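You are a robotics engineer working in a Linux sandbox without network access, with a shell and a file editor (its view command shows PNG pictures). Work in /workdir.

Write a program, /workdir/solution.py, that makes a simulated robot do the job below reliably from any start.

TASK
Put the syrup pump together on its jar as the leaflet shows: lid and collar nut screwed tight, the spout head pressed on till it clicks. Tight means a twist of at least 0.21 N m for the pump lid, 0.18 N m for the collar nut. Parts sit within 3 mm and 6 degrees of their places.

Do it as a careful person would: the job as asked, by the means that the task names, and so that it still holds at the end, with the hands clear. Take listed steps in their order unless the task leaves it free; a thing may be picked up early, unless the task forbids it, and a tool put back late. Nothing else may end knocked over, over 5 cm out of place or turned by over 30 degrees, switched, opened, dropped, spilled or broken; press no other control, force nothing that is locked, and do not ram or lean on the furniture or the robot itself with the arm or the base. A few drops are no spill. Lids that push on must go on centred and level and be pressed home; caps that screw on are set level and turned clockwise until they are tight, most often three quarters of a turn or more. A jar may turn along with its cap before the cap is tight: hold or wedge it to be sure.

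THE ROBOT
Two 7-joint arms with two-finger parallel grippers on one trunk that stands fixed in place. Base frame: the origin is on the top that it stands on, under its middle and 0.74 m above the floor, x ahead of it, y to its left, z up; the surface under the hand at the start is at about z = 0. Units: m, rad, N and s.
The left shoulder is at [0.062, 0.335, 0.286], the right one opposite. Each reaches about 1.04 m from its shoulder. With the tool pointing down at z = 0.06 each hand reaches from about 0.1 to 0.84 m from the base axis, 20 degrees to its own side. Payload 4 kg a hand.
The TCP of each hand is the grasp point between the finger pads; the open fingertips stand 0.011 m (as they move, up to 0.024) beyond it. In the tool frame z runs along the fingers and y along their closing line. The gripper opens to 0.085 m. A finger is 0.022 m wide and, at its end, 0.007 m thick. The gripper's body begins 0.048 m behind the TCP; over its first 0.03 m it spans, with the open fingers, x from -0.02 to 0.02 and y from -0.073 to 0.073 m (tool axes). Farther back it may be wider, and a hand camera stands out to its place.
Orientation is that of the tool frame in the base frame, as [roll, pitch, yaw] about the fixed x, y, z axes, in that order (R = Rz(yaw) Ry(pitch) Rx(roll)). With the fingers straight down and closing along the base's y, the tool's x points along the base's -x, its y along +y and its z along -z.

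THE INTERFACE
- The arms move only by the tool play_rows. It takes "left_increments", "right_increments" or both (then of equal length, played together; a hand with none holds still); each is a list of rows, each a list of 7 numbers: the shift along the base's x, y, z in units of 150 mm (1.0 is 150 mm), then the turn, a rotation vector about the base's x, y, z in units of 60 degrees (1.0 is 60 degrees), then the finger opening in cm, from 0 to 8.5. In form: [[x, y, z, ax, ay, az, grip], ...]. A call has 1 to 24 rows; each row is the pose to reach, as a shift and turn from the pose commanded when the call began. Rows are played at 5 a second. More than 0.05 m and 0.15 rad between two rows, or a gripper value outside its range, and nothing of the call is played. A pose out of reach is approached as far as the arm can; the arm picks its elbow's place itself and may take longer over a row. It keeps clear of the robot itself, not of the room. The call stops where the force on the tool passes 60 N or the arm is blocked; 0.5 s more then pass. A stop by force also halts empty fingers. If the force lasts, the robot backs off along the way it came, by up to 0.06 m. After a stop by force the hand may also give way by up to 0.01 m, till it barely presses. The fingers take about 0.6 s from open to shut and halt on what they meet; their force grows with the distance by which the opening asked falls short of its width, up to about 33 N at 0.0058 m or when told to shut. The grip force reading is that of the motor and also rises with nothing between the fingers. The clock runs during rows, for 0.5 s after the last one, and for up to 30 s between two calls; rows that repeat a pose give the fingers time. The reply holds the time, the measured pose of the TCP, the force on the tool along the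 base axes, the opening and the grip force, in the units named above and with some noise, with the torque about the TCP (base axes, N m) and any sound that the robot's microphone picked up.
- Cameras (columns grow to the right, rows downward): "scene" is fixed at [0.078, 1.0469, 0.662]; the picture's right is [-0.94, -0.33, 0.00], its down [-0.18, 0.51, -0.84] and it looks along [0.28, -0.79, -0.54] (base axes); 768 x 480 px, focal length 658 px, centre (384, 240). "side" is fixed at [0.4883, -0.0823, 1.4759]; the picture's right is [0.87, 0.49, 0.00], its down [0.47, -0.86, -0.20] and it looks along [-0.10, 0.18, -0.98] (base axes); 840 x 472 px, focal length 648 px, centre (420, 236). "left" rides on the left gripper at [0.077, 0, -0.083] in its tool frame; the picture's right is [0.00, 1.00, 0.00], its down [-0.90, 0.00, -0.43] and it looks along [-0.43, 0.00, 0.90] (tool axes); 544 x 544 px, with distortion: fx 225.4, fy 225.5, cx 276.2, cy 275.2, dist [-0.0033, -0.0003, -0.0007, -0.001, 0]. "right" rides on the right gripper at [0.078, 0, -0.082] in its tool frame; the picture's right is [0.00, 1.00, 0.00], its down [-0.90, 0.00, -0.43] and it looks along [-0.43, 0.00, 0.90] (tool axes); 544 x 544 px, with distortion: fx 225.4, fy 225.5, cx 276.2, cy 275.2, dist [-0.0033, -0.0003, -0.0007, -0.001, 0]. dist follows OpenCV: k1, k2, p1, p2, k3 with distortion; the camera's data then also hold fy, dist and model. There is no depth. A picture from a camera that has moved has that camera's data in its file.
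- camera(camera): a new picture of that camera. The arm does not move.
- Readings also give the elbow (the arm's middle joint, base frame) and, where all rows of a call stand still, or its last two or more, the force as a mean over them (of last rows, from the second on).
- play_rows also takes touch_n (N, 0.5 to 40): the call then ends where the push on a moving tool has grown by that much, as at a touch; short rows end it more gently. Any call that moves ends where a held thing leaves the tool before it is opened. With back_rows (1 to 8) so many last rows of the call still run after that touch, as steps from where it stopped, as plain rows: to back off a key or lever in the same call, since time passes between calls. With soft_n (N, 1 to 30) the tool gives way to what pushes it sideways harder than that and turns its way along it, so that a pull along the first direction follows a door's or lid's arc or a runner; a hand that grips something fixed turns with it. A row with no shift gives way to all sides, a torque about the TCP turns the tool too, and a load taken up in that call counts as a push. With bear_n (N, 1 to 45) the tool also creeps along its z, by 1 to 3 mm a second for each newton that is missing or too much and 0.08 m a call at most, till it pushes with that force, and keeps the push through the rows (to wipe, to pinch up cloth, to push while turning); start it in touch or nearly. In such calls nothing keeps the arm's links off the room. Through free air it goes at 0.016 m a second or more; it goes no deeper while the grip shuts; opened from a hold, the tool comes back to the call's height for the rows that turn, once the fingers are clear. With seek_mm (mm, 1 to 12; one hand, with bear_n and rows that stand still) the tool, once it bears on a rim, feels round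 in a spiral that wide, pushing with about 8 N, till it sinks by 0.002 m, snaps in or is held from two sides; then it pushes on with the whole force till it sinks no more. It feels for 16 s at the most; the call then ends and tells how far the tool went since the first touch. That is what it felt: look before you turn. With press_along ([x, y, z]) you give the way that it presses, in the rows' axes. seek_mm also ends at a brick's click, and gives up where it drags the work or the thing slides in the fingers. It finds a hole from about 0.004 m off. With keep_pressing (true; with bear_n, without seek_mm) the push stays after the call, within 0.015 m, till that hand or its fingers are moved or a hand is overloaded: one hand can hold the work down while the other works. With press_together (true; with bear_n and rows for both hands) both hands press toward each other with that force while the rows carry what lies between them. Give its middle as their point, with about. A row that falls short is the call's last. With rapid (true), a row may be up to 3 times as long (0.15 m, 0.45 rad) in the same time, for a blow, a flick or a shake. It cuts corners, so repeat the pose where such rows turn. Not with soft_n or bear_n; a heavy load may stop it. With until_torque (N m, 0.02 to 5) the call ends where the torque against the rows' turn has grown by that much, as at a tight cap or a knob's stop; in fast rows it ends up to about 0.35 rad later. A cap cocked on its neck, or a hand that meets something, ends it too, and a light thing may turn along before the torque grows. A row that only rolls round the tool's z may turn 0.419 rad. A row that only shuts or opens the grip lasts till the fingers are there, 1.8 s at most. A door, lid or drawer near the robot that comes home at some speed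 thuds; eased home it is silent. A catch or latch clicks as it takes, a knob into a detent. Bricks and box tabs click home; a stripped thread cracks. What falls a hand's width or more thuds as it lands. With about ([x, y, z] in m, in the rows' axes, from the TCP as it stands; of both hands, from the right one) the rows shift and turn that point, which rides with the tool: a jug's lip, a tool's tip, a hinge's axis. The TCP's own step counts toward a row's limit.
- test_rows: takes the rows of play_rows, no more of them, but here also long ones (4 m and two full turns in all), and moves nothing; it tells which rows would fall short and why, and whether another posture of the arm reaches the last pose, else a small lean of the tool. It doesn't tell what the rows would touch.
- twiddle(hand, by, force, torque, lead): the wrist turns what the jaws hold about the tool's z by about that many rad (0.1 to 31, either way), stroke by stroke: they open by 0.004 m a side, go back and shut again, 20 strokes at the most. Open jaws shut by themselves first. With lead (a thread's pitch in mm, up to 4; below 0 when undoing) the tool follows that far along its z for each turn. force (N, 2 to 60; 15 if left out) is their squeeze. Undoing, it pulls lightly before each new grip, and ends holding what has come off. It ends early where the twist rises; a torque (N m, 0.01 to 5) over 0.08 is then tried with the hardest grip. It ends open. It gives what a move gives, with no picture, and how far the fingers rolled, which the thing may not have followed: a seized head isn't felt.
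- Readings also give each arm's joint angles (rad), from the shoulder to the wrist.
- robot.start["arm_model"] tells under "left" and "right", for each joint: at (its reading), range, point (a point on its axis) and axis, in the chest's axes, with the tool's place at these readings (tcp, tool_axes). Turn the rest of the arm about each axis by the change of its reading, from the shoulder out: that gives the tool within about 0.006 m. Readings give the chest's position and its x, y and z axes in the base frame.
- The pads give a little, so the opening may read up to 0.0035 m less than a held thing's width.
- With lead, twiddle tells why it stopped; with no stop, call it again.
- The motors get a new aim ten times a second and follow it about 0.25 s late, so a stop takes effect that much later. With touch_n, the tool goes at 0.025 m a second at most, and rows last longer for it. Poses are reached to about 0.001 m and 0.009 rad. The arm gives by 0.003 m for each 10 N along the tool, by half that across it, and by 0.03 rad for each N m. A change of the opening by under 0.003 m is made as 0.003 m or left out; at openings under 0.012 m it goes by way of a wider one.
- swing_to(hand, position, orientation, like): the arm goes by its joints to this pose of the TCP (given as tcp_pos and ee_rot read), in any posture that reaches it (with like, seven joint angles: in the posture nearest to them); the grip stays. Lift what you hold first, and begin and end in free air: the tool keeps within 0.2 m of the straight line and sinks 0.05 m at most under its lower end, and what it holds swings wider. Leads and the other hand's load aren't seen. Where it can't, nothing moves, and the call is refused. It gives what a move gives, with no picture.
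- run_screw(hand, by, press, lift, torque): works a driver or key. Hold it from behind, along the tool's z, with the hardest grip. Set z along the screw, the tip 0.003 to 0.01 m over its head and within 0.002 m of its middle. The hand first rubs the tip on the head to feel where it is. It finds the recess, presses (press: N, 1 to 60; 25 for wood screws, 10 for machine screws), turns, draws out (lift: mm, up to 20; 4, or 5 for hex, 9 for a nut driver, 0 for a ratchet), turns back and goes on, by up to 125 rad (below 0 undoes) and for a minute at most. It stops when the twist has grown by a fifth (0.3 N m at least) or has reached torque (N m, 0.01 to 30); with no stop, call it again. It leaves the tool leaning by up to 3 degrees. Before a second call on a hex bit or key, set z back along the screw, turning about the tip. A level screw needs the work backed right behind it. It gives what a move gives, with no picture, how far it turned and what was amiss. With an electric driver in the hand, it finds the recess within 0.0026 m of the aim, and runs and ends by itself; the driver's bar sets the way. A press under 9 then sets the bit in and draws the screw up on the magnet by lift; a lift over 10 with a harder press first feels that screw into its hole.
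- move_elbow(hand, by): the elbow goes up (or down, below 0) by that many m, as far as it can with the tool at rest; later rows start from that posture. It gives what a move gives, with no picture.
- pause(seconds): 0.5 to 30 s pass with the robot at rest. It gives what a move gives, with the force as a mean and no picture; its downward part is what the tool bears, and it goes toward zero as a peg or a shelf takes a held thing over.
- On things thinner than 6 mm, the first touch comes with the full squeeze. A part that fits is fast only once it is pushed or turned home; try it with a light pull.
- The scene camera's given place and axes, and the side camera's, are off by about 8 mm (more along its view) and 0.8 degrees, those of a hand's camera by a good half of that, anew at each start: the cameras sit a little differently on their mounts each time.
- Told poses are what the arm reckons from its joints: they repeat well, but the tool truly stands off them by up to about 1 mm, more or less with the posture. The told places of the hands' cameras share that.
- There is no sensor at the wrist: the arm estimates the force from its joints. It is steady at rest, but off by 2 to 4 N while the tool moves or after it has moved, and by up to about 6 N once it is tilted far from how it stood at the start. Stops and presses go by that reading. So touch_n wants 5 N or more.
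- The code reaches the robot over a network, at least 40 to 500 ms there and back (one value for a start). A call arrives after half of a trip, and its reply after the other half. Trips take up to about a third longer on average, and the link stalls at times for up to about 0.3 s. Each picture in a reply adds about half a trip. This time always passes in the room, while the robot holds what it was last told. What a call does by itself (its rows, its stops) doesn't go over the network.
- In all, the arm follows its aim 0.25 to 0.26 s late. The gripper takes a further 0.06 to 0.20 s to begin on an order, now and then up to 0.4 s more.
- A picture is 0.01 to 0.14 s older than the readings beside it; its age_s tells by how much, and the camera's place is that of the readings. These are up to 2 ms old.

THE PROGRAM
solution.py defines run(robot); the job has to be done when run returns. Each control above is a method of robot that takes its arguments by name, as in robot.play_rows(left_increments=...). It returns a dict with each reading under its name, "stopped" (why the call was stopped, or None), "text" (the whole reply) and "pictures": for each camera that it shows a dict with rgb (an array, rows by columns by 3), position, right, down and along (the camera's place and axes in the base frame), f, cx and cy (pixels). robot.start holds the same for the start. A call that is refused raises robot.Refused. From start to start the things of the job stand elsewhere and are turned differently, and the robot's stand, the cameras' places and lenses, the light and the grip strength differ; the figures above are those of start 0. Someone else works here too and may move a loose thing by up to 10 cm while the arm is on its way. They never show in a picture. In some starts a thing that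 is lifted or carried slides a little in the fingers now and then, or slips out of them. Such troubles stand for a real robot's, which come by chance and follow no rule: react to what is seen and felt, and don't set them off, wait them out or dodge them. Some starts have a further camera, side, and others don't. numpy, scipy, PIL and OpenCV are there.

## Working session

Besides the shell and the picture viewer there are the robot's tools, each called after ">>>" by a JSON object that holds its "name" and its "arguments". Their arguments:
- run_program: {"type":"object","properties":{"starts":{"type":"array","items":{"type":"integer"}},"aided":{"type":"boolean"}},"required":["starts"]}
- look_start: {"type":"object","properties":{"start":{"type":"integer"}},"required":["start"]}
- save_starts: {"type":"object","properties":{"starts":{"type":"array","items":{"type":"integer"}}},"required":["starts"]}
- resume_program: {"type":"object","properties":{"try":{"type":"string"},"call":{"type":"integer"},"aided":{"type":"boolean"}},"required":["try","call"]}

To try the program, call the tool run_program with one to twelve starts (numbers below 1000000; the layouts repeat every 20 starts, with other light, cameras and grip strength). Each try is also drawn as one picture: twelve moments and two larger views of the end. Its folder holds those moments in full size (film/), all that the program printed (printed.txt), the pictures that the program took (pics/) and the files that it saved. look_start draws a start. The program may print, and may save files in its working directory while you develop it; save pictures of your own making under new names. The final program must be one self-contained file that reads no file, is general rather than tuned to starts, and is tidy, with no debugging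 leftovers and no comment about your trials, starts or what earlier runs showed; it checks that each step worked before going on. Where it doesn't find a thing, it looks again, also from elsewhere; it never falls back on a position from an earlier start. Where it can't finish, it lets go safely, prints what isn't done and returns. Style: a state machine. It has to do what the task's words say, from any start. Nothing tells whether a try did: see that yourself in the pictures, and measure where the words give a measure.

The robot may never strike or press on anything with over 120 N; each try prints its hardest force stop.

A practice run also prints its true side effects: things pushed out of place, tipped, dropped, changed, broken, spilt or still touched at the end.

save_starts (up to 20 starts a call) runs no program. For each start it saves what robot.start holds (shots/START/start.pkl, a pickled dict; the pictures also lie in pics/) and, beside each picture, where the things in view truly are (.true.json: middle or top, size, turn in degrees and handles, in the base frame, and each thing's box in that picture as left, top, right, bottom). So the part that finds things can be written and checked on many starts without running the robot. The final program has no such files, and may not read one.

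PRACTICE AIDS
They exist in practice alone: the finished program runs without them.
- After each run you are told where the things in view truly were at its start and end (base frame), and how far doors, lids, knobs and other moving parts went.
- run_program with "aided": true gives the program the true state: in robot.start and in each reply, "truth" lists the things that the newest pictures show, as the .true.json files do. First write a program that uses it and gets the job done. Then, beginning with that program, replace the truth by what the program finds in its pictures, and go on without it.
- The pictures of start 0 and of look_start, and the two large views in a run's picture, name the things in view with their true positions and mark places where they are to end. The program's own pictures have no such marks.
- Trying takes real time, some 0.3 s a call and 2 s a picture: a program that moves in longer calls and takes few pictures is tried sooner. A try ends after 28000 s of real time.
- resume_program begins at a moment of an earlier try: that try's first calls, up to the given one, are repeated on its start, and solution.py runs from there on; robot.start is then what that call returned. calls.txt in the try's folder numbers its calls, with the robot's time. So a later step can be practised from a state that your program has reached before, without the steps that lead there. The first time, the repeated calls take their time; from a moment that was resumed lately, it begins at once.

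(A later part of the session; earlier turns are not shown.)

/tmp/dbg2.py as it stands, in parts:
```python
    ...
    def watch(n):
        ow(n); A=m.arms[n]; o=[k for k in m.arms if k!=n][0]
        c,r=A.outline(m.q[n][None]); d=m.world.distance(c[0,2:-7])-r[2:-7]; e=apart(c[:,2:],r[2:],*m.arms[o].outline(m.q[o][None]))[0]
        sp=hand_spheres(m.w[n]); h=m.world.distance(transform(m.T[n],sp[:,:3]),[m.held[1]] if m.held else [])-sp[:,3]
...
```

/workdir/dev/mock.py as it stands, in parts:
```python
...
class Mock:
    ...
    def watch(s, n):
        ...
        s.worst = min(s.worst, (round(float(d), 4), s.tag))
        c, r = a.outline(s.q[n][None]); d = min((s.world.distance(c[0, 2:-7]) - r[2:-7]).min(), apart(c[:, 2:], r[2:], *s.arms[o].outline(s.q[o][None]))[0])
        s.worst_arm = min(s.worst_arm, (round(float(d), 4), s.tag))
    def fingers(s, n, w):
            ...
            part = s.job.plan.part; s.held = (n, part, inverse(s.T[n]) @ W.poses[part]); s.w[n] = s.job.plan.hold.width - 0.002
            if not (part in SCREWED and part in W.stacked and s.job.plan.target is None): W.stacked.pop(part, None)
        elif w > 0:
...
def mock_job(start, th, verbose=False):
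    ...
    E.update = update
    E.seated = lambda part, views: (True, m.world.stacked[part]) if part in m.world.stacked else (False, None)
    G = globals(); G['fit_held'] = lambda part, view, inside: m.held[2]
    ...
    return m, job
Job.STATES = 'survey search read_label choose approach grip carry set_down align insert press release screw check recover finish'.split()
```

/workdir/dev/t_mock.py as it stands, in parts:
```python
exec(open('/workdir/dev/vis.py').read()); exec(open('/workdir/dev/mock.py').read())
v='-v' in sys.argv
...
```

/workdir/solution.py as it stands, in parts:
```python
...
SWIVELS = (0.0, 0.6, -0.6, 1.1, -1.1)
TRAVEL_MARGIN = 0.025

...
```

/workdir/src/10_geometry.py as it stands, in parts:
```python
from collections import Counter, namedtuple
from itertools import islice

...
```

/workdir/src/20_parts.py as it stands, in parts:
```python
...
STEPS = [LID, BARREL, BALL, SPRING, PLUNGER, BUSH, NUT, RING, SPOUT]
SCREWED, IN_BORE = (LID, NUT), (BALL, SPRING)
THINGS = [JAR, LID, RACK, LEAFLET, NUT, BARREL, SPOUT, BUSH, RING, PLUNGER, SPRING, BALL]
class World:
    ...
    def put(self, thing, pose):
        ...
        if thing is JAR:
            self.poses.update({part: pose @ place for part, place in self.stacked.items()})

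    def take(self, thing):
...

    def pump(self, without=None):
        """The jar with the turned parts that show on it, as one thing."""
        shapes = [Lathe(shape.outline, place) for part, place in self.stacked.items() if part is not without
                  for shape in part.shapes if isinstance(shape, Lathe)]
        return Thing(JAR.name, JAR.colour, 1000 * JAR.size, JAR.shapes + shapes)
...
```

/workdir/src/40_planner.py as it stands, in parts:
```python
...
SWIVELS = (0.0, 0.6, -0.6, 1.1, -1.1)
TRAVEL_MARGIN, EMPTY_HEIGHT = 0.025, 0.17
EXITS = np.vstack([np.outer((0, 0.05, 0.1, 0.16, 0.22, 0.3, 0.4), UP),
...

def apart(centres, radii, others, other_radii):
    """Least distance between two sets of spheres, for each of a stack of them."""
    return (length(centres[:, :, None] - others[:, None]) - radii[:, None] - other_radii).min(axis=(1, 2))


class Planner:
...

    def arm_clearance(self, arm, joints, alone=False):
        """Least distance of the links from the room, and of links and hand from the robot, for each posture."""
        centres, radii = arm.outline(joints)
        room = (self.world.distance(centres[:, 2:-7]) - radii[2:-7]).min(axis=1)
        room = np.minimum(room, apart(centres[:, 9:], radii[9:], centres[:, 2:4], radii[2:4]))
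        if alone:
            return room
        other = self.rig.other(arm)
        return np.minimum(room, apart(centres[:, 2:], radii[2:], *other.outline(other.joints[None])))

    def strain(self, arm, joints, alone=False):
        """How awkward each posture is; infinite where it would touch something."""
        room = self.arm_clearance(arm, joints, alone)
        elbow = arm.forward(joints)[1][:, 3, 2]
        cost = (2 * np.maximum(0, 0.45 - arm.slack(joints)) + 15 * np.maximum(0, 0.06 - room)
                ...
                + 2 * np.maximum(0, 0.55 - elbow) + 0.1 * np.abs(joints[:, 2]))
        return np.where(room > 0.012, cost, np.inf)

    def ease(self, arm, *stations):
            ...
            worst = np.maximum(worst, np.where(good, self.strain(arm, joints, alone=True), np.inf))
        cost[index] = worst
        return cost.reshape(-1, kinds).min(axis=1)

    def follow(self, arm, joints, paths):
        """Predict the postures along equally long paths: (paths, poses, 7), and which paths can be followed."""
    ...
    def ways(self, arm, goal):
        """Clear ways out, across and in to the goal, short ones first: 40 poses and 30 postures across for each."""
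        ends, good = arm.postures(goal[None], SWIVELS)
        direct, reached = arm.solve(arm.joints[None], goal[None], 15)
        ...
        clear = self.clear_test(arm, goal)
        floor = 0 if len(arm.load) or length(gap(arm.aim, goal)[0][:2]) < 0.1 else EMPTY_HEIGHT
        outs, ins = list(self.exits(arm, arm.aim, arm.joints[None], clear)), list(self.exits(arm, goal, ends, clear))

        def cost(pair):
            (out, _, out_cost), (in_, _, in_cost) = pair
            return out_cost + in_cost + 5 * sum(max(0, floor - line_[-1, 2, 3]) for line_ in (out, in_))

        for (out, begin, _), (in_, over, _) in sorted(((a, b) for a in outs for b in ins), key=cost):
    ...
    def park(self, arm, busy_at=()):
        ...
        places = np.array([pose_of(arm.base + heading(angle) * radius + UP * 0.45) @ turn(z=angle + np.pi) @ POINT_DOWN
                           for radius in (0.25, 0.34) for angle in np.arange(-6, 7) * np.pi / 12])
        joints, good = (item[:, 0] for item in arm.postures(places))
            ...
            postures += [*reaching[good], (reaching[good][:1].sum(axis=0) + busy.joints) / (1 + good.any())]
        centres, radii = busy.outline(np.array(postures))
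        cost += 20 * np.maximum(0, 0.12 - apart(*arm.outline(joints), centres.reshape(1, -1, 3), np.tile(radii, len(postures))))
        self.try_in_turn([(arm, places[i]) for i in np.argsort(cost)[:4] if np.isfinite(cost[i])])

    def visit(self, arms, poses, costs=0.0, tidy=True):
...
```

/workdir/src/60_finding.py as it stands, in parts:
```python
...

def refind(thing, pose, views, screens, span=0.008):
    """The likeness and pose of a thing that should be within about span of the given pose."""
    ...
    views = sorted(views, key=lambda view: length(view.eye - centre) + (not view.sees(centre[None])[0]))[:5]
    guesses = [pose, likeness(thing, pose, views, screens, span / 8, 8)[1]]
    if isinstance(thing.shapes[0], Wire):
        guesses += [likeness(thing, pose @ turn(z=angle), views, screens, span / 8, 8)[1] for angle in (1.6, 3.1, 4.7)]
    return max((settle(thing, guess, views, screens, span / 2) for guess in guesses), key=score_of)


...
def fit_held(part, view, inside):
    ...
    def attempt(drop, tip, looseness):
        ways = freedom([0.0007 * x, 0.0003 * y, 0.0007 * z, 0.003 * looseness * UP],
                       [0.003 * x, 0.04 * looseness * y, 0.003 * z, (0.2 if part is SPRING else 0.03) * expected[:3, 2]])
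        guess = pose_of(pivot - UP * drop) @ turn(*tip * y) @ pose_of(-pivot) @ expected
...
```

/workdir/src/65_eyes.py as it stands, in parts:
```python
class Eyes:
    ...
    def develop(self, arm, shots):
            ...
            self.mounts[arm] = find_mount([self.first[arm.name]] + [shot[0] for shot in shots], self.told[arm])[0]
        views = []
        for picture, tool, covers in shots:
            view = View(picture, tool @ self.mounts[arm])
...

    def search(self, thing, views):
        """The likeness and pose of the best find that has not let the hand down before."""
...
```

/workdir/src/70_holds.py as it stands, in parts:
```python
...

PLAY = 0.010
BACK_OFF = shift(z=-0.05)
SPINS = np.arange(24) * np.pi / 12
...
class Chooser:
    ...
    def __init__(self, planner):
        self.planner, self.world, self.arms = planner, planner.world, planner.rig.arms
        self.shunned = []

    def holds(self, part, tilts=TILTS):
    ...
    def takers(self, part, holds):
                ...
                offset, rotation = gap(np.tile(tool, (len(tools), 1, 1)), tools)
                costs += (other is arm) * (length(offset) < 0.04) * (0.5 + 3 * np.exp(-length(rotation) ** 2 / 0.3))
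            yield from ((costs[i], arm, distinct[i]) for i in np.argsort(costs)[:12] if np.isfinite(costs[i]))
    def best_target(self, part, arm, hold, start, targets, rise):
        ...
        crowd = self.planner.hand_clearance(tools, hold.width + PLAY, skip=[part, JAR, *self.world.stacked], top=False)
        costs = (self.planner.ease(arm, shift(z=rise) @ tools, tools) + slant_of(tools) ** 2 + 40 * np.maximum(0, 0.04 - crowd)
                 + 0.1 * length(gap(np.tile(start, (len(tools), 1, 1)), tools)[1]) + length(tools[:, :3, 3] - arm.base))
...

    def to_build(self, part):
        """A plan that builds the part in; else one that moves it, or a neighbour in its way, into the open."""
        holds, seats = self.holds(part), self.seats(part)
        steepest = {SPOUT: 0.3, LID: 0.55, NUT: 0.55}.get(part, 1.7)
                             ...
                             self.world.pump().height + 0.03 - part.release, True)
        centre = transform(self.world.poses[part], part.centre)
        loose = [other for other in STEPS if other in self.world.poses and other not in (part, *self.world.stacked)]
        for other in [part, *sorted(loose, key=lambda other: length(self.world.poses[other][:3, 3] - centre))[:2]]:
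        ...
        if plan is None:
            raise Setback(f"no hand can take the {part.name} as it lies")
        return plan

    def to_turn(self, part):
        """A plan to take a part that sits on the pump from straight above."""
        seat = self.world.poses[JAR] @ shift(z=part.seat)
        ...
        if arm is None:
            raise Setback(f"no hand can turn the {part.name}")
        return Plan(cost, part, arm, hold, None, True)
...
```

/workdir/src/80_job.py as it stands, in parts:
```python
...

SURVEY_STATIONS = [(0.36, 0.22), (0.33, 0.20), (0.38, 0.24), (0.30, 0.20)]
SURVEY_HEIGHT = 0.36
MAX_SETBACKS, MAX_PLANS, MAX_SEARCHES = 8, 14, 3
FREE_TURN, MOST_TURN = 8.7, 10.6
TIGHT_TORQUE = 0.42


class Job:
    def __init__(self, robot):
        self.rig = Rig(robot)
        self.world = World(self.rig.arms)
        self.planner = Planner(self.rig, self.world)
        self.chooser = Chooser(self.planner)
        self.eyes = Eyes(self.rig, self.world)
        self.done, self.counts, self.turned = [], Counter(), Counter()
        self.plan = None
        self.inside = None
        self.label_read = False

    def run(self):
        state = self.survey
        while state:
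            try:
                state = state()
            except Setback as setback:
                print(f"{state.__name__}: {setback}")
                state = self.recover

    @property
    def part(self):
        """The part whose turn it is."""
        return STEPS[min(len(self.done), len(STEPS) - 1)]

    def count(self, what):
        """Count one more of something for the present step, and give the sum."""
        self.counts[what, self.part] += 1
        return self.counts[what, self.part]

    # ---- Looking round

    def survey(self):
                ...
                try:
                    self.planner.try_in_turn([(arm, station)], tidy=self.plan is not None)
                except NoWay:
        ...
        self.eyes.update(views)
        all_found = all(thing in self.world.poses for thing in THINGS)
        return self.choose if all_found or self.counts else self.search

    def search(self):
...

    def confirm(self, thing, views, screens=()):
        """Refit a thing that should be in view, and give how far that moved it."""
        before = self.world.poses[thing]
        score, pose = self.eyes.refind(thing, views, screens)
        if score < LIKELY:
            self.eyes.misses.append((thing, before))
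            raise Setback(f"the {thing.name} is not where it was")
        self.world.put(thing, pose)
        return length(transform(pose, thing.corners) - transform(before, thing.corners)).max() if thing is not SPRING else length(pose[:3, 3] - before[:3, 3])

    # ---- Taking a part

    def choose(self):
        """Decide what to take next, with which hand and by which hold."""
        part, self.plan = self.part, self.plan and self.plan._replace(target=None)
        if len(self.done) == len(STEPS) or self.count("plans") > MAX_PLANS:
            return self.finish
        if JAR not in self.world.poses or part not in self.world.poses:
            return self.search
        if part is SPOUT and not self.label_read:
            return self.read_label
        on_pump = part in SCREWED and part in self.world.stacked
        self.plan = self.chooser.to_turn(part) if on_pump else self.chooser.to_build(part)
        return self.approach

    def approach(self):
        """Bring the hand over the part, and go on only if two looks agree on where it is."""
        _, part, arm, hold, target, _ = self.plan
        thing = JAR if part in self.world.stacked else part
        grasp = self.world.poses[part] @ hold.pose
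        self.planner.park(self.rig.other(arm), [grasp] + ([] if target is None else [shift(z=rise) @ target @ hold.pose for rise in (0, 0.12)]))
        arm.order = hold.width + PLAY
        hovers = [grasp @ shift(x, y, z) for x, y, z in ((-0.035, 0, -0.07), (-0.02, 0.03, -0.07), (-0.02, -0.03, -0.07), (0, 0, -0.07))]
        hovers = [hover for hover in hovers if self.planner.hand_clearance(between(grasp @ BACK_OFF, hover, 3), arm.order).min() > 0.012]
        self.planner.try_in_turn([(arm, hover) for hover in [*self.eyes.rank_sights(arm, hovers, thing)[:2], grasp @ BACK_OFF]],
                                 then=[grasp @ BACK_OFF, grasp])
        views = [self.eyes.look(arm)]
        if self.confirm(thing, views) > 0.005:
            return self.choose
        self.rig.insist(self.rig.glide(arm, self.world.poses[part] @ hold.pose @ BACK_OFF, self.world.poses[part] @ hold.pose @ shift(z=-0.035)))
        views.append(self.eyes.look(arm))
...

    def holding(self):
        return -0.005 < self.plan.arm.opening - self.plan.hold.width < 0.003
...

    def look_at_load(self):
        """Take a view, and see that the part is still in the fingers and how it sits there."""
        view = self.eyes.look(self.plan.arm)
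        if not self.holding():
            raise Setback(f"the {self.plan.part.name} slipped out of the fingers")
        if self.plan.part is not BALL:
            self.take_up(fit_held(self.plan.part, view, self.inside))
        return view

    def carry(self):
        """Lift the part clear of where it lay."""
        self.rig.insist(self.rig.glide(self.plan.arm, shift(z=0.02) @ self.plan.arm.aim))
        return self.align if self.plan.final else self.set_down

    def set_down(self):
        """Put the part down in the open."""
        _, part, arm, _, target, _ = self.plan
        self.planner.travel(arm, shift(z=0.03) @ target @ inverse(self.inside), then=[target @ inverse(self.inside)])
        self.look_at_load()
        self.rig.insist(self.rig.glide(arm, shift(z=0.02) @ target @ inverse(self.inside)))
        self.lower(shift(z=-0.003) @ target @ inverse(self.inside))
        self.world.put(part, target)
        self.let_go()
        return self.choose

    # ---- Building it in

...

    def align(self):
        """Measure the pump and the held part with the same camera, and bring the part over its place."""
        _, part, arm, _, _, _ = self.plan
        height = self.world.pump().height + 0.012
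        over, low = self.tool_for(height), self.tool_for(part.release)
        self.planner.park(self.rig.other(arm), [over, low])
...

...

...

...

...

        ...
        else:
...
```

```bash
cd /workdir && export OMP_NUM_THREADS=1; python3 - <<'EOF'
def sub(path, old, new):
    s=open(path).read(); assert s.count(old)==1, (path, old, s.count(old)); open(path,'w').write(s.replace(old,new))
P='src/40_planner.py'
sub(P,'''        centres, radii = busy.outline(np.array(postures))
        cost += 20 * np.maximum(0, 0.12 - apart(*arm.outline(joints), centres.reshape(1, -1, 3), np.tile(radii, len(postures))))
''','''        centres, radii = busy.outline(np.array(postures))
        spaces = spacing(*arm.outline(joints), centres.reshape(1, -1, 3), np.tile(radii, len(postures)))
        cost += 5 * np.maximum(0, 0.16 - spaces).sum(axis=1)
''')
sub(P,'''def apart(centres, radii, others, other_radii):
    """Least distance between two sets of spheres, for each of a stack of them."""
    return (length(centres[:, :, None] - others[:, None]) - radii[:, None] - other_radii).min(axis=(1, 2))
''','''def spacing(centres, radii, others, other_radii):
    """For a stack of sets of spheres: how far each sphere is from the nearest of the other spheres."""
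    return (length(centres[:, :, None] - others[:, None]) - radii[:, None] - other_radii).min(axis=2)
'''.replace('spacing','spaces_between'))
s=open(P).read().replace('spaces = spacing(','spaces = spaces_between(')
s=s.replace("apart(centres[:, 9:], radii[9:], centres[:, 2:4], radii[2:4]))","spaces_between(centres[:, 9:], radii[9:], centres[:, 2:4], radii[2:4]).min(axis=1))")
s=s.replace("apart(centres[:, 2:], radii[2:], *other.outline(other.joints[None])))","spaces_between(centres[:, 2:], radii[2:], *other.outline(other.joints[None])).min(axis=1))")
s=s.replace("np.arange(-6, 7) * np.pi / 12","np.arange(-8, 9) * np.pi / 12")
s=s.replace("TRAVEL_MARGIN, EMPTY_HEIGHT = 0.025, 0.17","TRAVEL_MARGIN = 0.025")
open(P,'w').write(s)
sub(P,'''        floor = 0 if len(arm.load) or length(gap(arm.aim, goal)[0][:2]) < 0.1 else EMPTY_HEIGHT
''','''        floor = 0 if length(gap(arm.aim, goal)[0][:2]) < 0.1 else self.world.pump().height + 0.015
        spheres = np.vstack([hand_spheres(arm.opening), arm.load])
''')
sub(P,'''        def cost(pair):
            (out, _, out_cost), (in_, _, in_cost) = pair
            return out_cost + in_cost + 5 * sum(max(0, floor - line_[-1, 2, 3]) for line_ in (out, in_))
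''','''        def cost(pair):
            lowest = [(transform(line_[-1], spheres[:, :3])[:, 2] - spheres[:, 3]).min() for line_, _, _ in pair]
            return sum(item[2] for item in pair) + 5 * np.maximum(0, floor - np.array(lowest)).sum()
''')
sub(P,'''        """Clear ways out, across and in to the goal, short ones first: 40 poses and 30 postures across for each."""
''','''        """Clear ways out, across and in to the goal: 40 poses and 30 postures across for each.

        Short ones that stay higher than the pump come first, since someone may have moved it.
        """
''')
sub(P,'''        cost[index] = worst
        return cost.reshape(-1, kinds).min(axis=1)
''','''        cost[index] = worst
        trespass = np.maximum(0, 0.42 - length((stations[-1][:, :3, 3] - self.rig.other(arm).base)[:, :2]))
        return cost.reshape(-1, kinds).min(axis=1) + 8 * trespass
''')
sub('dev/mock.py',"apart(c[:, 2:], r[2:], *s.arms[o].outline(s.q[o][None]))[0]","spaces_between(c[:, 2:], r[2:], *s.arms[o].outline(s.q[o][None])).min()")
F='src/60_finding.py'
sub(F,'''    guesses = [pose, likeness(thing, pose, views, screens, span / 8, 8)[1]]
    if isinstance(thing.shapes[0], Wire):
        guesses += [likeness(thing, pose @ turn(z=angle), views, screens, span / 8, 8)[1] for angle in (1.6, 3.1, 4.7)]
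    return max((settle(thing, guess, views, screens, span / 2) for guess in guesses), key=score_of)
''','''    guesses = [pose] + [likeness(thing, pose @ turn(z=angle), views, screens, span / 8, 8)[1] for angle in windings(thing)]
    score, found = max((settle(thing, guess, views, screens, span / 2) for guess in guesses), key=score_of)
    return score, found @ turn(z=yaw_of(inverse(found) @ pose) if thing is SPRING else 0)
''')
sub(F,'''def refind(thing''','''def windings(thing):
    """The turns about its own axis in which to try a thing; which way the spring's coils begin is not kept."""
    return np.arange(4 if thing is SPRING else 1) * np.pi / 2


def refind(thing''')
sub(F,"[0.003 * x, 0.04 * looseness * y, 0.003 * z, (0.2 if part is SPRING else 0.03) * expected[:3, 2]])","[0.003 * x, 0.04 * looseness * y, 0.003 * z, 0.03 * expected[:3, 2]])")
sub('src/20_parts.py','''    def pump(self, without=None):''','''    def pump(self):''')
sub('src/20_parts.py','''self.stacked.items() if part is not without
''','''self.stacked.items()
''')
EOF
(python3 dev/t_mock.py 0 4 6 15 13 > /tmp/m0.txt 2>&1 & python3 dev/t_mock.py 010_start42 010_start50 010_start44 010_start47 010_start41 > /tmp/m1.txt 2>&1; wait); cat /tmp/m0.txt /tmp/m1.txt | cut -c1-220
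```

```text
the pump is put together
0 clock 490 calls 331 cpu 25 slowest ('align', 3.741852959000001) swings 1 elbows 0 set_down 0 recover 0 (0.0005, 'insert pump spring') (0.0365, 'align valve ball')
approach: none of the wanted poses can be reached
approach: none of the wanted poses can be reached
the pump is put together
4 clock 638 calls 397 cpu 47 slowest ('approach', 11.387684660000005) swings 0 elbows 0 set_down 0 recover 2 (0.0009, 'insert pump spring') (-0.0068, 'check pump barrel')
the pump is put together
6 clock 515 calls 340 cpu 23 slowest ('survey', 2.555355655999989) swings 0 elbows 0 set_down 0 recover 0 (0.0005, 'insert pump spring') (0.0183, 'align valve ball')
approach: none of the wanted poses can be reached
the pump is put together
15 clock 542 calls 358 cpu 41 slowest ('approach', 13.842869309000008) swings 0 elbows 1 set_down 0 recover 1 (0.0005, 'insert pump spring') (0.0163, 'approach spout head')
the pump is put together
13 clock 497 calls 340 cpu 25 slowest ('align', 2.0724138120000077) swings 0 elbows 1 set_down 0 recover 0 (0.0004, 'release pump spring') (0.0029, 'survey pump lid')
/workdir/src/80_job.py:218: UserWarning: Gimbal lock detected. Setting third angle to zero since it is not possible to uniquely determine all angles.
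  self.planner.try_in_turn([(arm, pose) for pose in [*sights[:3], over]], then=[over, low])
/workdir/src/30_arm.py:147: UserWarning: Gimbal lock detected. Setting third angle to zero since it is not possible to uniquely determine all angles.
  reply = getattr(self.robot, control)(**arguments)
the pump is put together
010_start42 clock 514 calls 338 cpu 26 slowest ('align', 3.269428316999999) swings 1 elbows 0 set_down 0 recover 0 (0.0005, 'insert pump spring') (0.0127, 'align pump plunger')
the pump is put together
010_start50 clock 496 calls 327 cpu 21 slowest ('choose', 1.802868150000002) swings 0 elbows 0 set_down 0 recover 0 (0.0007, 'insert valve ball') (0.0443, 'align pump barrel')
approach: none of the wanted poses can be reached
approach: none of the wanted poses can be reached
the pump is put together
010_start44 clock 641 calls 403 cpu 46 slowest ('approach', 11.093182992000003) swings 1 elbows 0 set_down 0 recover 2 (0.0009, 'insert pump spring') (-0.0084, 'check pump barrel')
the pump is put together
010_start47 clock 471 calls 332 cpu 23 slowest ('choose', 2.0356445630000053) swings 0 elbows 0 set_down 0 recover 0 (0.0005, 'insert pump spring') (0.0665, 'grip pump plunger')
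the pump is put together
010_start41 clock 505 calls 333 cpu 25 slowest ('align', 3.3983022849999998) swings 1 elbows 0 set_down 0 recover 0 (0.0006, 'release valve ball') (-0.0114, 'survey pump lid')
```

```bash
cd /workdir && export OMP_NUM_THREADS=1; sed -i 's/apart(c\[:,2:\],r\[2:\],\*m.arms\[o\].outline(m.q\[o\]\[None\]))\[0\]/spaces_between(c[:,2:],r[2:],*m.arms[o].outline(m.q[o][None])).min()/' /tmp/dbg2.py; python3 /tmp/dbg.py 4 15 2>&1 | cut -c1-250 & python3 /tmp/dbg2.py 4 2>&1 | cut -c1-250; wait; python3 - <<'EOF'
exec(open('/workdir/dev/vis.py').read()); exec(open('/workdir/dev/mock.py').read())
for i in (4,15):
    st,th=layout(i); print(i,{n.split()[-1]:t['centre'][:2] for n,t in th.items()})
EOF
```

```text
4 approach pump barrel left from [0.39 0.24 0.45] q [ 0.17  0.07 -0.09  1.32  0.01  1.74 -0.  ] clr [0.07] 
    goal [ 0.27 -0.31  0.11] [ 0.21  0.   -0.98] other [-0.11 -0.62  0.45] ways 25 end clr [10.58 10.58 10.58 10.58 10.58 10.58 10.58 10.58 10.58 10.58] alone [64.41 64.4  63.51 63.5  63.26 63.26 19.91 19.75 61.79 61.8 ]
    then clr [11.92 11.42 11.9  11.43 11.91 11.42 -7.78 -7.94 11.9  11.43] alone [27.27 26.77 27.25 26.79 27.26 26.78 -7.78 -7.94 27.25 26.79]
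4 approach pump barrel left from [0.39 0.24 0.45] q [ 0.17  0.07 -0.09  1.32  0.01  1.74 -0.  ] clr [0.07] 
    goal [ 0.24 -0.31  0.08] [ 0.21  0.   -0.98] other [-0.11 -0.62  0.45] ways 25 end clr [-8.92 -8.92 -8.92 -8.92 -8.92 -8.92 -8.92 -8.92 -8.92 -8.92] alone [33.25 32.95 33.24 32.96 33.25 32.95 -2.15 -2.32 33.25 32.96]
    then clr [11.92 11.42 11.9  11.43 11.91 11.42 -7.78 -7.94 11.9  11.43] alone [27.27 26.77 27.25 26.79 27.26 26.78 -7.78 -7.94 27.25 26.79]
approach: none of the wanted poses can be reached
15 approach pump barrel left from [0.27 0.14 0.19] q [ 0.74  0.09  0.    2.18 -0.    0.87  2.15] clr [0.07] 
    goal [ 0.25 -0.24  0.1 ] [ 0.21 -0.   -0.98] other [ 0.28 -0.45  0.45] ways 25 end clr [ 22.    22.    22.    22.    22.    22.   -26.33 -26.49  22.    22.  ] alone [ 68.87  68.87  53.46  53.09  66.64  66.65 -26.33 -26.49  63.01  63.01]
    then clr [ 19.8   19.44  19.82  19.41  19.75  19.49 -44.67 -44.74  19.72  19.52] alone [ 34.84  34.49  30.01  29.62  34.79  34.53 -44.67 -44.74  34.76  34.57]
15 approach pump barrel left from [0.27 0.14 0.19] q [ 0.74  0.09  0.    2.18 -0.    0.87  2.15] clr [0.07] 
    goal [ 0.24 -0.21  0.1 ] [ 0.21 -0.   -0.98] other [ 0.28 -0.45  0.45] ways 25 end clr [ 35.65  35.65  35.65  35.65  35.65  35.65 -44.66 -44.88  35.65  35.65] alone [ 70.    70.    48.02  47.62  68.32  68.33 -44.66 -44.88  63.76  63.77]
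    then clr [ 19.8   19.44  19.82  19.41  19.75  19.49 -44.67 -44.74  19.72  19.52] alone [ 34.84  34.49  30.01  29.62  34.79  34.53 -44.67 -44.74  34.76  34.57]
15 approach pump barrel left from [0.27 0.14 0.19] q [ 0.74  0.09  0.    2.18 -0.    0.87  2.15] clr [0.07] 
    goal [ 0.22 -0.24  0.08] [ 0.21 -0.   -0.98] other [ 0.28 -0.45  0.45] ways 25 end clr [ 11.14  11.14  11.14  11.14  11.14  11.14 -50.75 -50.88  11.14  11.14] alone [ 41.25  41.04  31.81  31.42  41.22  41.06 -50.75 -50.88  41.21  41.08]
    then clr [ 19.8   19.44  19.82  19.41  19.75  19.49 -44.67 -44.74  19.72  19.52] alone [ 34.84  34.49  30.01  29.62  34.79  34.53 -44.67 -44.74  34.76  34.57]
approach: none of the wanted poses can be reached
approach: none of the wanted poses can be reached
approach: none of the wanted poses can be reached
4 release pump barrel left tcp [0.23 0.01 0.16] links -7.0 6 [0.51 0.16 0.22] other 289 hand 27.4 21 q [ 0.06  1.33 -0.67  1.53 -0.45  1.55  2.42] [(array([1., 0., 0.]), np.float64(0.72))]
4 check pump barrel left tcp [0.23 0.01 0.16] links -7.0 6 [0.51 0.16 0.22] other 289 hand 27.4 21 q [ 0.06  1.33 -0.67  1.53 -0.45  1.55  2.42] [(array([1., 0., 0.]), np.float64(0.72))]
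the pump is put together
4 {'jar': [0.174, -0.012], 'barrel': [0.293, -0.306], 'ball': [0.215, -0.289], 'spring': [0.252, -0.205], 'plunger': [0.349, -0.206], 'bush': [0.523, -0.121], 'ring': [0.17, -0.171], 'lid': [0.162, 0.194], 'nut': [0.236, 0.385], 'head': [0.413, 0.063], 'rack': [0.351, -0.181], 'leaflet': [0.461, 0.402]}
15 {'jar': [0.265, 0.141], 'barrel': [0.275, -0.241], 'ball': [0.239, -0.18], 'spring': [0.254, 0.005], 'plunger': [0.347, -0.146], 'bush': [0.425, 0.015], 'ring': [0.21, -0.059], 'lid': [0.319, 0.351], 'nut': [0.114, 0.129], 'head': [0.177, 0.345], 'leaflet': [0.546, 0.347], 'rack': [0.348, -0.121]}
```

```bash
cd /workdir && export OMP_NUM_THREADS=1; cat > dev/ed.py <<'EOF'
def sub(path, old, new):
    path='/workdir/'+path; s=open(path).read(); assert s.count(old)==1, (path, old[:60], s.count(old)); open(path,'w').write(s.replace(old,new))
def block(path, start, end, new):
    path='/workdir/'+path; s=open(path).read(); a=s.index(start); b=s.index(end,a) if end else len(s); open(path,'w').write(s[:a]+new+s[b:])
EOF
python3 - <<'EOF'
exec(open('/workdir/dev/ed.py').read())
P='src/40_planner.py'
block(P,'    def arm_clearance','    def strain','''    def arm_clearance(self, arm, joints, alone=False):
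        """Least distance of the links from the room, and of links and hand from the robot, for each posture.

        With alone, the other arm is taken to be away but for its shoulder.
        """
        centres, radii = arm.outline(joints)
        other = self.rig.other(arm)
        others, other_radii = other.outline(other.joints[None])
        count = 1 if alone else len(other_radii)
        return np.hstack([self.world.distance(centres[:, 2:-7]) - radii[2:-7],
                          spaces_between(centres[:, 9:], radii[9:], centres[:, 2:4], radii[2:4]),
                          spaces_between(centres[:, 2:], radii[2:], others[:, :count], other_radii[:count])]).min(axis=1)

''')
sub(P,'''        return np.where(room > 0.012, cost, np.inf)''','''        return np.where(room > (0.022 if alone else 0.012), cost, np.inf)''')
H='src/70_holds.py'
sub(H,"self.planner.ease(arm, shift(z=rise) @ tools, tools)","self.planner.ease(arm, shift(z=rise) @ tools, tools @ BACK_OFF, tools)")
sub(H,'''    def to_build(self, part):
        """A plan that builds the part in; else one that moves it, or a neighbour in its way, into the open."""
''','''    def to_build(self, part):
        """A plan that builds the part in; else one that moves it, or a neighbour in its way, into the open."""
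''')
sub(H,'''        centre = transform(self.world.poses[part], part.centre)
''','''        if plan and plan.cost > AWKWARD and part not in self.staged:
            staging = self.staging(part, holds)
            plan = staging if staging and staging.cost < plan.cost - 2.5 else plan
        centre = transform(self.world.poses[part], part.centre)
''')
sub(H,'''            raise Setback(f"no hand can take the {part.name} as it lies")
        return plan
''','''            raise Setback(f"no hand can take the {part.name} as it lies")
        if not plan.final:
            self.staged.add(plan.part)
        return plan
''')
sub(H,"        self.shunned = []\n","        self.shunned, self.staged = [], set()\n")
sub(H,"PLAY = 0.010\n","PLAY, AWKWARD = 0.010, 6.0\n")
sub(H,'''    def to_turn(self, part):
        """A plan to take a part that sits on the pump from straight above."""''','''    def to_drive(self, part):
        """A plan to take a part that sits on the pump from straight above, to screw or press it home."""''')
sub(H,'no hand can turn the {part.name}','no hand can reach the {part.name} from above')
sub(H,"(0.5 + 3 * np.exp(","(1 + 3 * np.exp(")

E='src/65_eyes.py'
sub(E,'''    def search(self, thing, views):''','''    def find_on_pump(self, part, height, views):
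        """The likeness of a part on the pump and its pose in the jar's frame: at the expected height, or higher."""
        jar, screens = self.world.poses[JAR], self.world.others(part)
        ways = freedom([*0.0007 * LEVEL, 0.002 * UP], [*0.03 * LEVEL, 0.06 * UP])
        finds = []
        for rise in (0, 0.004, 0.008, 0.013, 0.02, 0.03, 0.045, 0.06):
            pose = fit(part.shapes, jar @ shift(z=height + rise), views, ways, None, screens, (4, 4, 3, 2, 2))[0]
            finds.append((likeness(part, pose, views, screens)[0] - 0.05 * (rise > 0), inverse(jar) @ pose))
        return max(finds, key=score_of)

    def search(self, thing, views):''')

J='src/80_job.py'
block(J,'SURVEY_STATIONS =','    # ---- Looking round','''SURVEY_STATIONS = [(0.36, 0.22), (0.33, 0.20), (0.38, 0.24), (0.30, 0.20)]
SURVEY_HEIGHT = 0.36
MAX_SETBACKS, MAX_PLANS, MAX_SEARCHES = 8, 20, 3
FREE_TURN, MOST_TURN = 8.7, 10.6
TIGHT_TORQUE = 0.42


class Job:
    """plan is the move in hand, and inside the pose of the held part in the tool's frame."""

    def __init__(self, robot):
        self.rig = Rig(robot)
        self.world = World(self.rig.arms)
        self.planner = Planner(self.rig, self.world)
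        self.chooser = Chooser(self.planner)
        self.eyes = Eyes(self.rig, self.world)
        self.done, self.driven, self.counts, self.turned = [], set(), Counter(), Counter()
        self.plan, self.inside, self.label_read = None, None, False

    def run(self):
        state = self.survey
        while state:
            try:
                state = state()
            except Setback as setback:
                print(f"{state.__name__}: {setback}")
                state = self.recover if self.count("setbacks") <= MAX_SETBACKS else self.finish

    @property
    def part(self):
        """The part whose turn it is."""
        return STEPS[min(len(self.done), len(STEPS) - 1)]

    def count(self, what):
        """Count one more of something for the present step, and give the sum."""
        self.counts[what, self.part] += 1
        return self.counts[what, self.part]

''')
sub(J,'''        views = []
        for arm in reversed(self.rig.arms):''','''        views, first = [], self.world.top is None
        for arm in reversed(self.rig.arms):''')
sub(J,"tidy=self.plan is not None","tidy=not first")
sub(J,'''        all_found = all(thing in self.world.poses for thing in THINGS)
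        return self.choose if all_found or self.counts else self.search
''','''        self.label_read = False
        return self.search if first and any(thing not in self.world.poses for thing in THINGS) else self.choose
''')
block(J,'    def confirm(self','    def holding','''    def confirm(self, thing, views, screens=()):
        """Refit a thing that should be in view, and give how far that moved it."""
        before = self.world.poses[thing]
        score, pose = self.eyes.refind(thing, views, screens)
        if score < LIKELY:
            self.eyes.misses.append((thing, before))
            raise Setback(f"the {thing.name} is not where it was")
        self.world.put(thing, pose)
        return length(transform(pose, thing.corners) - transform(before, thing.corners)).max()

    # ---- Taking a part

    def choose(self):
        """Decide what to take next, with which hand and by which hold."""
        part = self.part
        if len(self.done) == len(STEPS) or self.count("plans") > MAX_PLANS:
            return self.finish
        if JAR not in self.world.poses or part not in self.world.poses:
            return self.search
        if part is SPOUT and not self.label_read:
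            return self.read_label
        if part in self.world.stacked and (part in self.driven or part not in DRIVEN):
            return self.check
        self.plan = self.chooser.to_drive(part) if part in self.world.stacked else self.chooser.to_build(part)
        return self.approach

    @property
    def grasp(self):
        """The tool pose of the planned hold."""
        return self.world.poses[self.plan.part] @ self.plan.hold.pose

    def approach(self):
        """Bring the hand over the part, and go on only if two looks agree on where it is."""
        _, part, arm, hold, target, _ = self.plan
        thing, grasp = JAR if part in self.world.stacked else part, self.grasp
        later = [] if target is None else [shift(z=rise) @ target @ hold.pose for rise in (0, 0.12)]
        arm.order = hold.width + PLAY
        hovers = [grasp @ shift(x, y, -0.07) for x, y in ((-0.035, 0), (-0.02, 0.03), (-0.02, -0.03), (0, 0))]
        hovers = [hover for hover in hovers
                  if self.planner.hand_clearance(between(grasp @ BACK_OFF, hover, 3), arm.order).min() > 0.012]
        hovers = [*self.eyes.rank_sights(arm, hovers, thing)[:2], grasp @ BACK_OFF]
        try:
            self.planner.park(self.rig.other(arm), [grasp, *later])
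            self.planner.try_in_turn([(arm, hover) for hover in hovers], then=[grasp @ BACK_OFF, grasp])
        except NoWay:
            self.chooser.shunned.append((arm, grasp))
            return self.choose
        views = [self.eyes.look(arm)]
        if self.confirm(thing, views) > 0.005:
            return self.choose
        self.rig.insist(self.rig.glide(arm, self.grasp @ BACK_OFF, self.grasp @ shift(z=-0.035)))
        views.append(self.eyes.look(arm))
        if self.confirm(thing, views) > 0.0025 or self.planner.hand_clearance(self.grasp[None], arm.order)[0] < -0.001:
            return self.choose
        return self.grip

    def grip(self):
        """Feel the way in, shut the fingers and check the width."""
        _, part, arm, hold, target, _ = self.plan
        self.rig.insist(self.rig.glide(arm, self.grasp @ shift(z=-0.03)))
        self.rig.glide(arm, self.grasp, step=0.005, touch_n=10)
        arrived = length(gap(arm.pose, self.grasp)[0]) < 0.003
        if arrived:
            self.rig.set_fingers(arm, 0)
        if not (arrived and self.holding()):
            self.chooser.shunned.append((arm, self.grasp))
            self.let_go()
            raise Setback(f"the fingers did not get hold of the {part.name}")
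        if target is None:
            return self.press if part is SPOUT else self.screw
        self.world.take(part)
        self.take_up(inverse(hold.pose))
        return self.lift

''')
block(J,'    def look_at_load','    def set_down','''    def look_at_load(self):
        """Take a view, and see that the part is still in the fingers and how it sits there."""
        view = self.eyes.look(self.plan.arm)
        if not self.holding():
            raise Setback(f"the {self.plan.part.name} slipped out of the fingers")
        if self.plan.part not in IN_BORE:
            self.take_up(fit_held(self.plan.part, view, self.inside))
        return view

    def lift(self):
        """Lift the part clear of where it lay."""
        arm = self.plan.arm
        rise = max(0.02, self.over_pump() - self.foot_height()) if self.on_axis(arm.pose @ self.inside) else 0.02
        self.rig.insist(self.rig.glide(arm, shift(z=rise) @ arm.aim))
        return self.align if self.plan.final else self.set_down

    def on_axis(self, pose):
        return JAR in self.world.poses and length((pose - self.world.poses[JAR])[:2, 3]) < 0.015

    def over_pump(self):
        return self.world.pump().height + 0.012

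''')
block(J,'    def align(self)','    def lower(self','''    def align(self):
        """Measure the pump and the held part with the same camera, and bring the part over its place."""
        _, part, arm, _, _, _ = self.plan
        if self.count("plans") > MAX_PLANS:
            return self.finish
        over, low = self.tool_for(self.over_pump()), self.tool_for(part.release)
        self.planner.park(self.rig.other(arm), [over, low])
        beside = [moved(over, heading(angle) * distance + UP * 0.02) for angle in SPINS[::3] for distance in (0.05, 0.11)]
        beside = [pose for pose in beside
                  if self.planner.hand_clearance(between(over, pose, 4), arm.opening, arm.load).min() > 0.006]
        sights = self.eyes.rank_sights(arm, beside, JAR, [(part, self.inside)])
        self.planner.try_in_turn([(arm, pose) for pose in [*sights[:3], over]], then=[over, low, low @ BACK_OFF])
        views = []
        for tolerance, lower in ((0.005, 0), (0.002, 0.005)):
            views.append(self.look_at_load())
            if self.confirm(JAR, views, [(part, views[-1].tool @ self.inside)]) > tolerance:
                return self.align
            self.rig.insist(self.rig.glide(arm, self.tool_for(self.over_pump() - lower)))
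        return self.insert

''')
block(J,'    def foot_height','    def let_go','''    def foot_height(self):
        return (self.plan.arm.pose @ self.inside)[2, 3]

    def insert(self):
        """Lower the part into its place; if it stands too high, feel round for the way in, or measure again."""
        _, part, arm, _, _, _ = self.plan
        highest = part.release + 0.001
        self.lower(self.tool_for(part.landing - 0.003))
        if self.foot_height() > highest:
            self.lower(self.tool_for(part.landing - 0.003))
        if self.foot_height() > highest and self.count("jams") > 1:
            self.rig.stay(arm, 3, bear_n=8, seek_mm=4, press_along=[0, 0, -1])
            self.lower(shift(z=part.landing - 0.003 - self.foot_height()) @ arm.aim)
        if self.foot_height() <= highest:
            self.world.stack(part, shift(z=part.landing))
            self.inside, arm.load = None, NO_LOAD
            return self.press if part is SPOUT else self.release
        print(f"insert: the {part.name} stands {1000 * (self.foot_height() - part.landing):.0f} mm high")
        self.rig.insist(self.rig.glide(arm, shift(z=self.over_pump() - self.foot_height()) @ arm.aim))
        if self.counts["jams", part] % 3 == 0:
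            raise Setback(f"the {part.name} does not go into its place")
        return self.align

    def press(self):
        """Press the spout head on, harder and harder, till it clicks."""
        arm = self.plan.arm
        for force in (15, 25, 35, 45, 45):
            if "snap" in self.rig.stay(arm, 6, bear_n=force, press_along=[0, 0, -1])["text"]:
                break
        self.driven.add(SPOUT)
        return self.release

    def release(self):
        self.let_go()
        return self.check

''')
sub(J,'''        self.let_go()
        self.world.stack(part, shift(z=part.seat))
        return self.check
''','''        self.driven.add(part)
        return self.release
''')
block(J,'    def check(self)','def run(robot)','''    def check(self):
        """See that the part sits where it should; if not, it is to be driven home or put in anew."""
        part = self.part
        height = part.seat if part in self.driven else part.landing
        self.world.stack(part, shift(z=height))
        views = [self.look_into_bore() if part in IN_BORE else self.eyes.look(self.plan.arm)]
        score, place = self.eyes.find_on_pump(part, height, views)
        if part is BARREL:
            self.look_into_bore()
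        if part in DRIVEN and part not in self.driven:
            return self.choose
        self.done.append(part)
        return self.choose

    def look_into_bore(self):
        arm = self.plan.arm
        camera = self.eyes.mounts[arm][:3, 3]
        poses = np.array([self.world.poses[JAR] @ shift(z=0.29) @ turn(z=yaw) @ POINT_DOWN @ pose_of(-camera) for yaw in SPINS[::2]])
        return self.eyes.look(self.planner.visit([arm], poses))

    # ---- When things go wrong

    def recover(self):
        """Set down what is still held, draw the hand back and take a fresh look."""
        if self.inside is not None and self.holding() and self.count("set-downs") < 4:
            plan = self.chooser.to_set_down(self.plan, self.inside)
            if plan:
                self.plan = plan
                self.set_down()
        self.empty_hand()
        return self.survey

    def empty_hand(self):
        """Let go, but of a carried part only once it is as low as it will go."""
        if self.inside is not None and self.holding():
            self.lower(shift(z=-0.5) @ self.plan.arm.aim)
        if self.plan and self.plan.arm.order == 0:
            self.let_go()

    def finish(self):
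        """Take the hands clear and say what, if anything, is not done."""
        for step in (self.empty_hand, *[partial(self.planner.park, arm) for arm in self.rig.arms]):
            try:
                step()
            except Setback as setback:
                print(f"finish: {setback}")
        missing = [part.name for part in STEPS if part not in self.done]
        print("not done: " + ", ".join(missing) if missing else "the pump is put together")
        return None


''')
sub('src/10_geometry.py','from itertools','from functools import partial\nfrom itertools')
sub('src/20_parts.py','SCREWED, IN_BORE = (LID, NUT), (BALL, SPRING)','DRIVEN, IN_BORE = (LID, NUT, SPOUT), (BALL, SPRING)')
sub('dev/mock.py',"part in SCREWED and part in W.stacked","part in W.stacked")
sub('dev/mock.py',"grip carry","grip lift")
sub('dev/mock.py',"    E.seated = lambda part, views: (True, m.world.stacked[part]) if part in m.world.stacked else (False, None)","    E.find_on_pump = lambda part, height, views: (1.0, m.world.stacked[part]) if part in m.world.stacked else (0, None)")
EOF
(python3 dev/t_mock.py 0 4 6 15 13 > /tmp/m0.txt 2>&1 & python3 dev/t_mock.py 010_start42 010_start50 010_start44 010_start47 010_start41 > /tmp/m1.txt 2>&1; wait); cat /tmp/m0.txt /tmp/m1.txt | cut -c1-220
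```

```text
the pump is put together
0 clock 488 calls 326 cpu 31 slowest ('align', 4.250530030999999) swings 1 elbows 0 set_down 0 recover 0 (0.0005, 'insert pump spring') (0.0365, 'align valve ball')
the pump is put together
4 clock 534 calls 350 cpu 31 slowest ('choose', 2.2587787309999996) swings 0 elbows 0 set_down 1 recover 0 (0.0009, 'insert pump spring') (0.036, 'approach collar nut')
the pump is put together
6 clock 512 calls 335 cpu 26 slowest ('survey', 2.7273836260000053) swings 0 elbows 0 set_down 0 recover 0 (0.0005, 'insert pump spring') (0.0183, 'align valve ball')
the pump is put together
15 clock 548 calls 362 cpu 29 slowest ('choose', 2.386070360000005) swings 0 elbows 0 set_down 2 recover 0 (0.0003, 'set_down spout head') (0.0612, 'grip collar nut')
the pump is put together
13 clock 494 calls 335 cpu 25 slowest ('align', 2.0430962069999907) swings 0 elbows 1 set_down 0 recover 0 (0.0005, 'insert pump spring') (0.0029, 'survey pump lid')
the pump is put together
010_start42 clock 500 calls 329 cpu 26 slowest ('choose', 1.990224555000001) swings 0 elbows 0 set_down 0 recover 0 (0.0005, 'insert pump spring') (0.0158, 'approach pump lid')
the pump is put together
010_start50 clock 517 calls 343 cpu 29 slowest ('choose', 2.222093964999999) swings 0 elbows 0 set_down 1 recover 0 (0.0007, 'insert valve ball') (0.0402, 'align pump barrel')
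the pump is put together
010_start44 clock 544 calls 358 cpu 29 slowest ('survey', 4.111721017999997) swings 1 elbows 0 set_down 1 recover 0 (0.0009, 'insert pump spring') (0.0366, 'approach collar nut')
the pump is put together
010_start47 clock 469 calls 328 cpu 24 slowest ('choose', 2.1236735450000026) swings 0 elbows 0 set_down 0 recover 0 (0.0005, 'insert pump spring') (0.0666, 'grip pump plunger')
the pump is put together
010_start41 clock 525 calls 345 cpu 27 slowest ('align', 3.2481757980000054) swings 1 elbows 0 set_down 1 recover 0 (0.0006, 'release valve ball') (-0.0114, 'survey pump lid')
```

```bash
cd /workdir && cat > dev/wrap.py <<'EOF'

# ---- development wrapper
import builtins, traceback
np.set_printoptions(precision=1, suppress=True, linewidth=200)
STATES = 'survey search read_label choose approach grip lift set_down align insert press release screw check recover finish'.split()
def dev_job(robot):
    out = open('out.txt', 'w'); G = globals(); real_print = builtins.print
    def note(*a): real_print(*a, file=out, flush=True)
    def both(*a):
        note(*a)
        if not str(a[0]).startswith('   #'): real_print(*a)
    G['print'] = both; G['note'] = note
    spy = Spy(robot); job = Job(spy); job.spy = spy
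    def truth(name):
        for t in spy.log[-1]['reply'].get('truth', []):
            if t['name'] == name: return truth_pose(t)
    def err(thing, T):
        U = truth(thing.name)
        if U is None or T is None: return 'no truth'
        a = np.arccos(np.clip(abs(T[:3, 2] @ U[:3, 2]) if thing is BARREL else T[:3, 2] @ U[:3, 2], -1, 1)) if thing.round or thing is SPRING else length(gap(T, U)[1])
        c = UP * 0.0695 if thing is BARREL else thing.centre
        return f'err {(transform(T, c) - transform(U, c)) * 1000} {a / DEGREE * (thing is not BALL):.1f}deg'
    job.err = err; job.truth = truth
    E = job.eyes
    def patch(obj, name, after):
        f = obj[name] if isinstance(obj, dict) else getattr(obj, name)
        def g(*a, **k):
            r = f(*a, **k); after(r, *a, **k); return r
        obj.__setitem__(name, g) if isinstance(obj, dict) else setattr(obj, name, g)
    patch(E, 'refind', lambda r, th, *a, **k: spy.tag.startswith(('survey', 'search')) or note(f'      refind {th.name} {r[0]:.2f} {err(th, r[1])}'))
    patch(E, 'find_on_pump', lambda r, p, h, v: note(f'      on pump {p.name} {r[0]:.2f} off {(r[1][:3, 3] - UP * h) * 1000} lean {lean_of(r[1]) / DEGREE:.1f} yaw {yaw_of(r[1]) / DEGREE:.1f} {err(p, job.world.poses[JAR] @ r[1])}'))
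    patch(G, 'fit_held', lambda r, p, v, i: note(f'      held {p.name} change {(transform(r, p.centre) - transform(i, p.centre)) * 1000} {length(gap(r, i)[1]) / DEGREE:.1f}deg {err(p, v.tool @ r)}'))
    def after_label(r, v, j):
        U = truth(JAR.name); note(f'      label {r if r is None else round(r / DEGREE + 90)} true {U is not None and round(yaw_of(U) / DEGREE)}')
    patch(G, 'label_bearing', after_label)
    def after_update(r, *a, **k):
        T = {}
        for e in spy.log[-60:]:
            if e['tag'] == spy.tag: T.update({t['name']: t for t in e['reply'].get('truth', [])})
        spy.log.append(dict(n=spy.n, call='note', tag=spy.tag, args={}, reply=dict(truth=list(T.values()))))
        note('      top', (job.world.top.ravel() * 100).round(), 'walls', job.world.walls)
        for th in THINGS: note('      ', th.name, job.world.poses[th][:3, 3] * 1000 if th in job.world.poses else 'MISSING', err(th, job.world.poses.get(th)))
    patch(E, 'update', after_update)
    def after_shoot(r, arm):
        spy.log[-1]['world'] = dict(poses={t.name: T for t, T in job.world.poses.items()}, stacked={t.name: T for t, T in job.world.stacked.items()}, inside=job.inside, top=job.world.top)
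    patch(E, 'shoot', after_shoot)
    patch(job, 'twist', lambda r, *a: note(f'      twist {a[0]:.2f} -> {r} total {job.turned[job.plan.part]:.2f}', spy.st(job.plan.arm)))
    patch(job, 'lower', lambda r, *a: note('      lower', spy.st(job.plan.arm), f'foot {1000 * job.foot_height():.1f}', err(job.plan.part, job.plan.arm.pose @ job.inside)))
    def wrapped(name, f):
        def g():
            spy.tag = f'{name} {job.part.name}'; t0 = time.process_time(); note(f'#{spy.n} t={spy.last["clock"]:.0f} {spy.tag}')
            r = f(); p = job.plan
            if name == 'choose' and p: note(f'      plan {p.arm.name} {p.part.name} cost {p.cost:.2f} tilt {p.hold.tilt / DEGREE:.0f} w {p.hold.width:.4f} final {p.final} cpu {time.process_time() - t0:.1f}')
            if name in ('grip', 'press'): note('      ', spy.st(p.arm))
            return r
        g.__name__ = name; return g
    for name in STATES: setattr(job, name, wrapped(name, getattr(job, name)))
    return job
def run(robot):
    job = dev_job(robot)
    try: job.run()
    except Exception: print(traceback.format_exc()[-1500:])
    finally: job.spy.save()
EOF
python3 build.py dev/common.py dev/wrap.py && python3 -c "import solution"
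```

```text
(no output)
```

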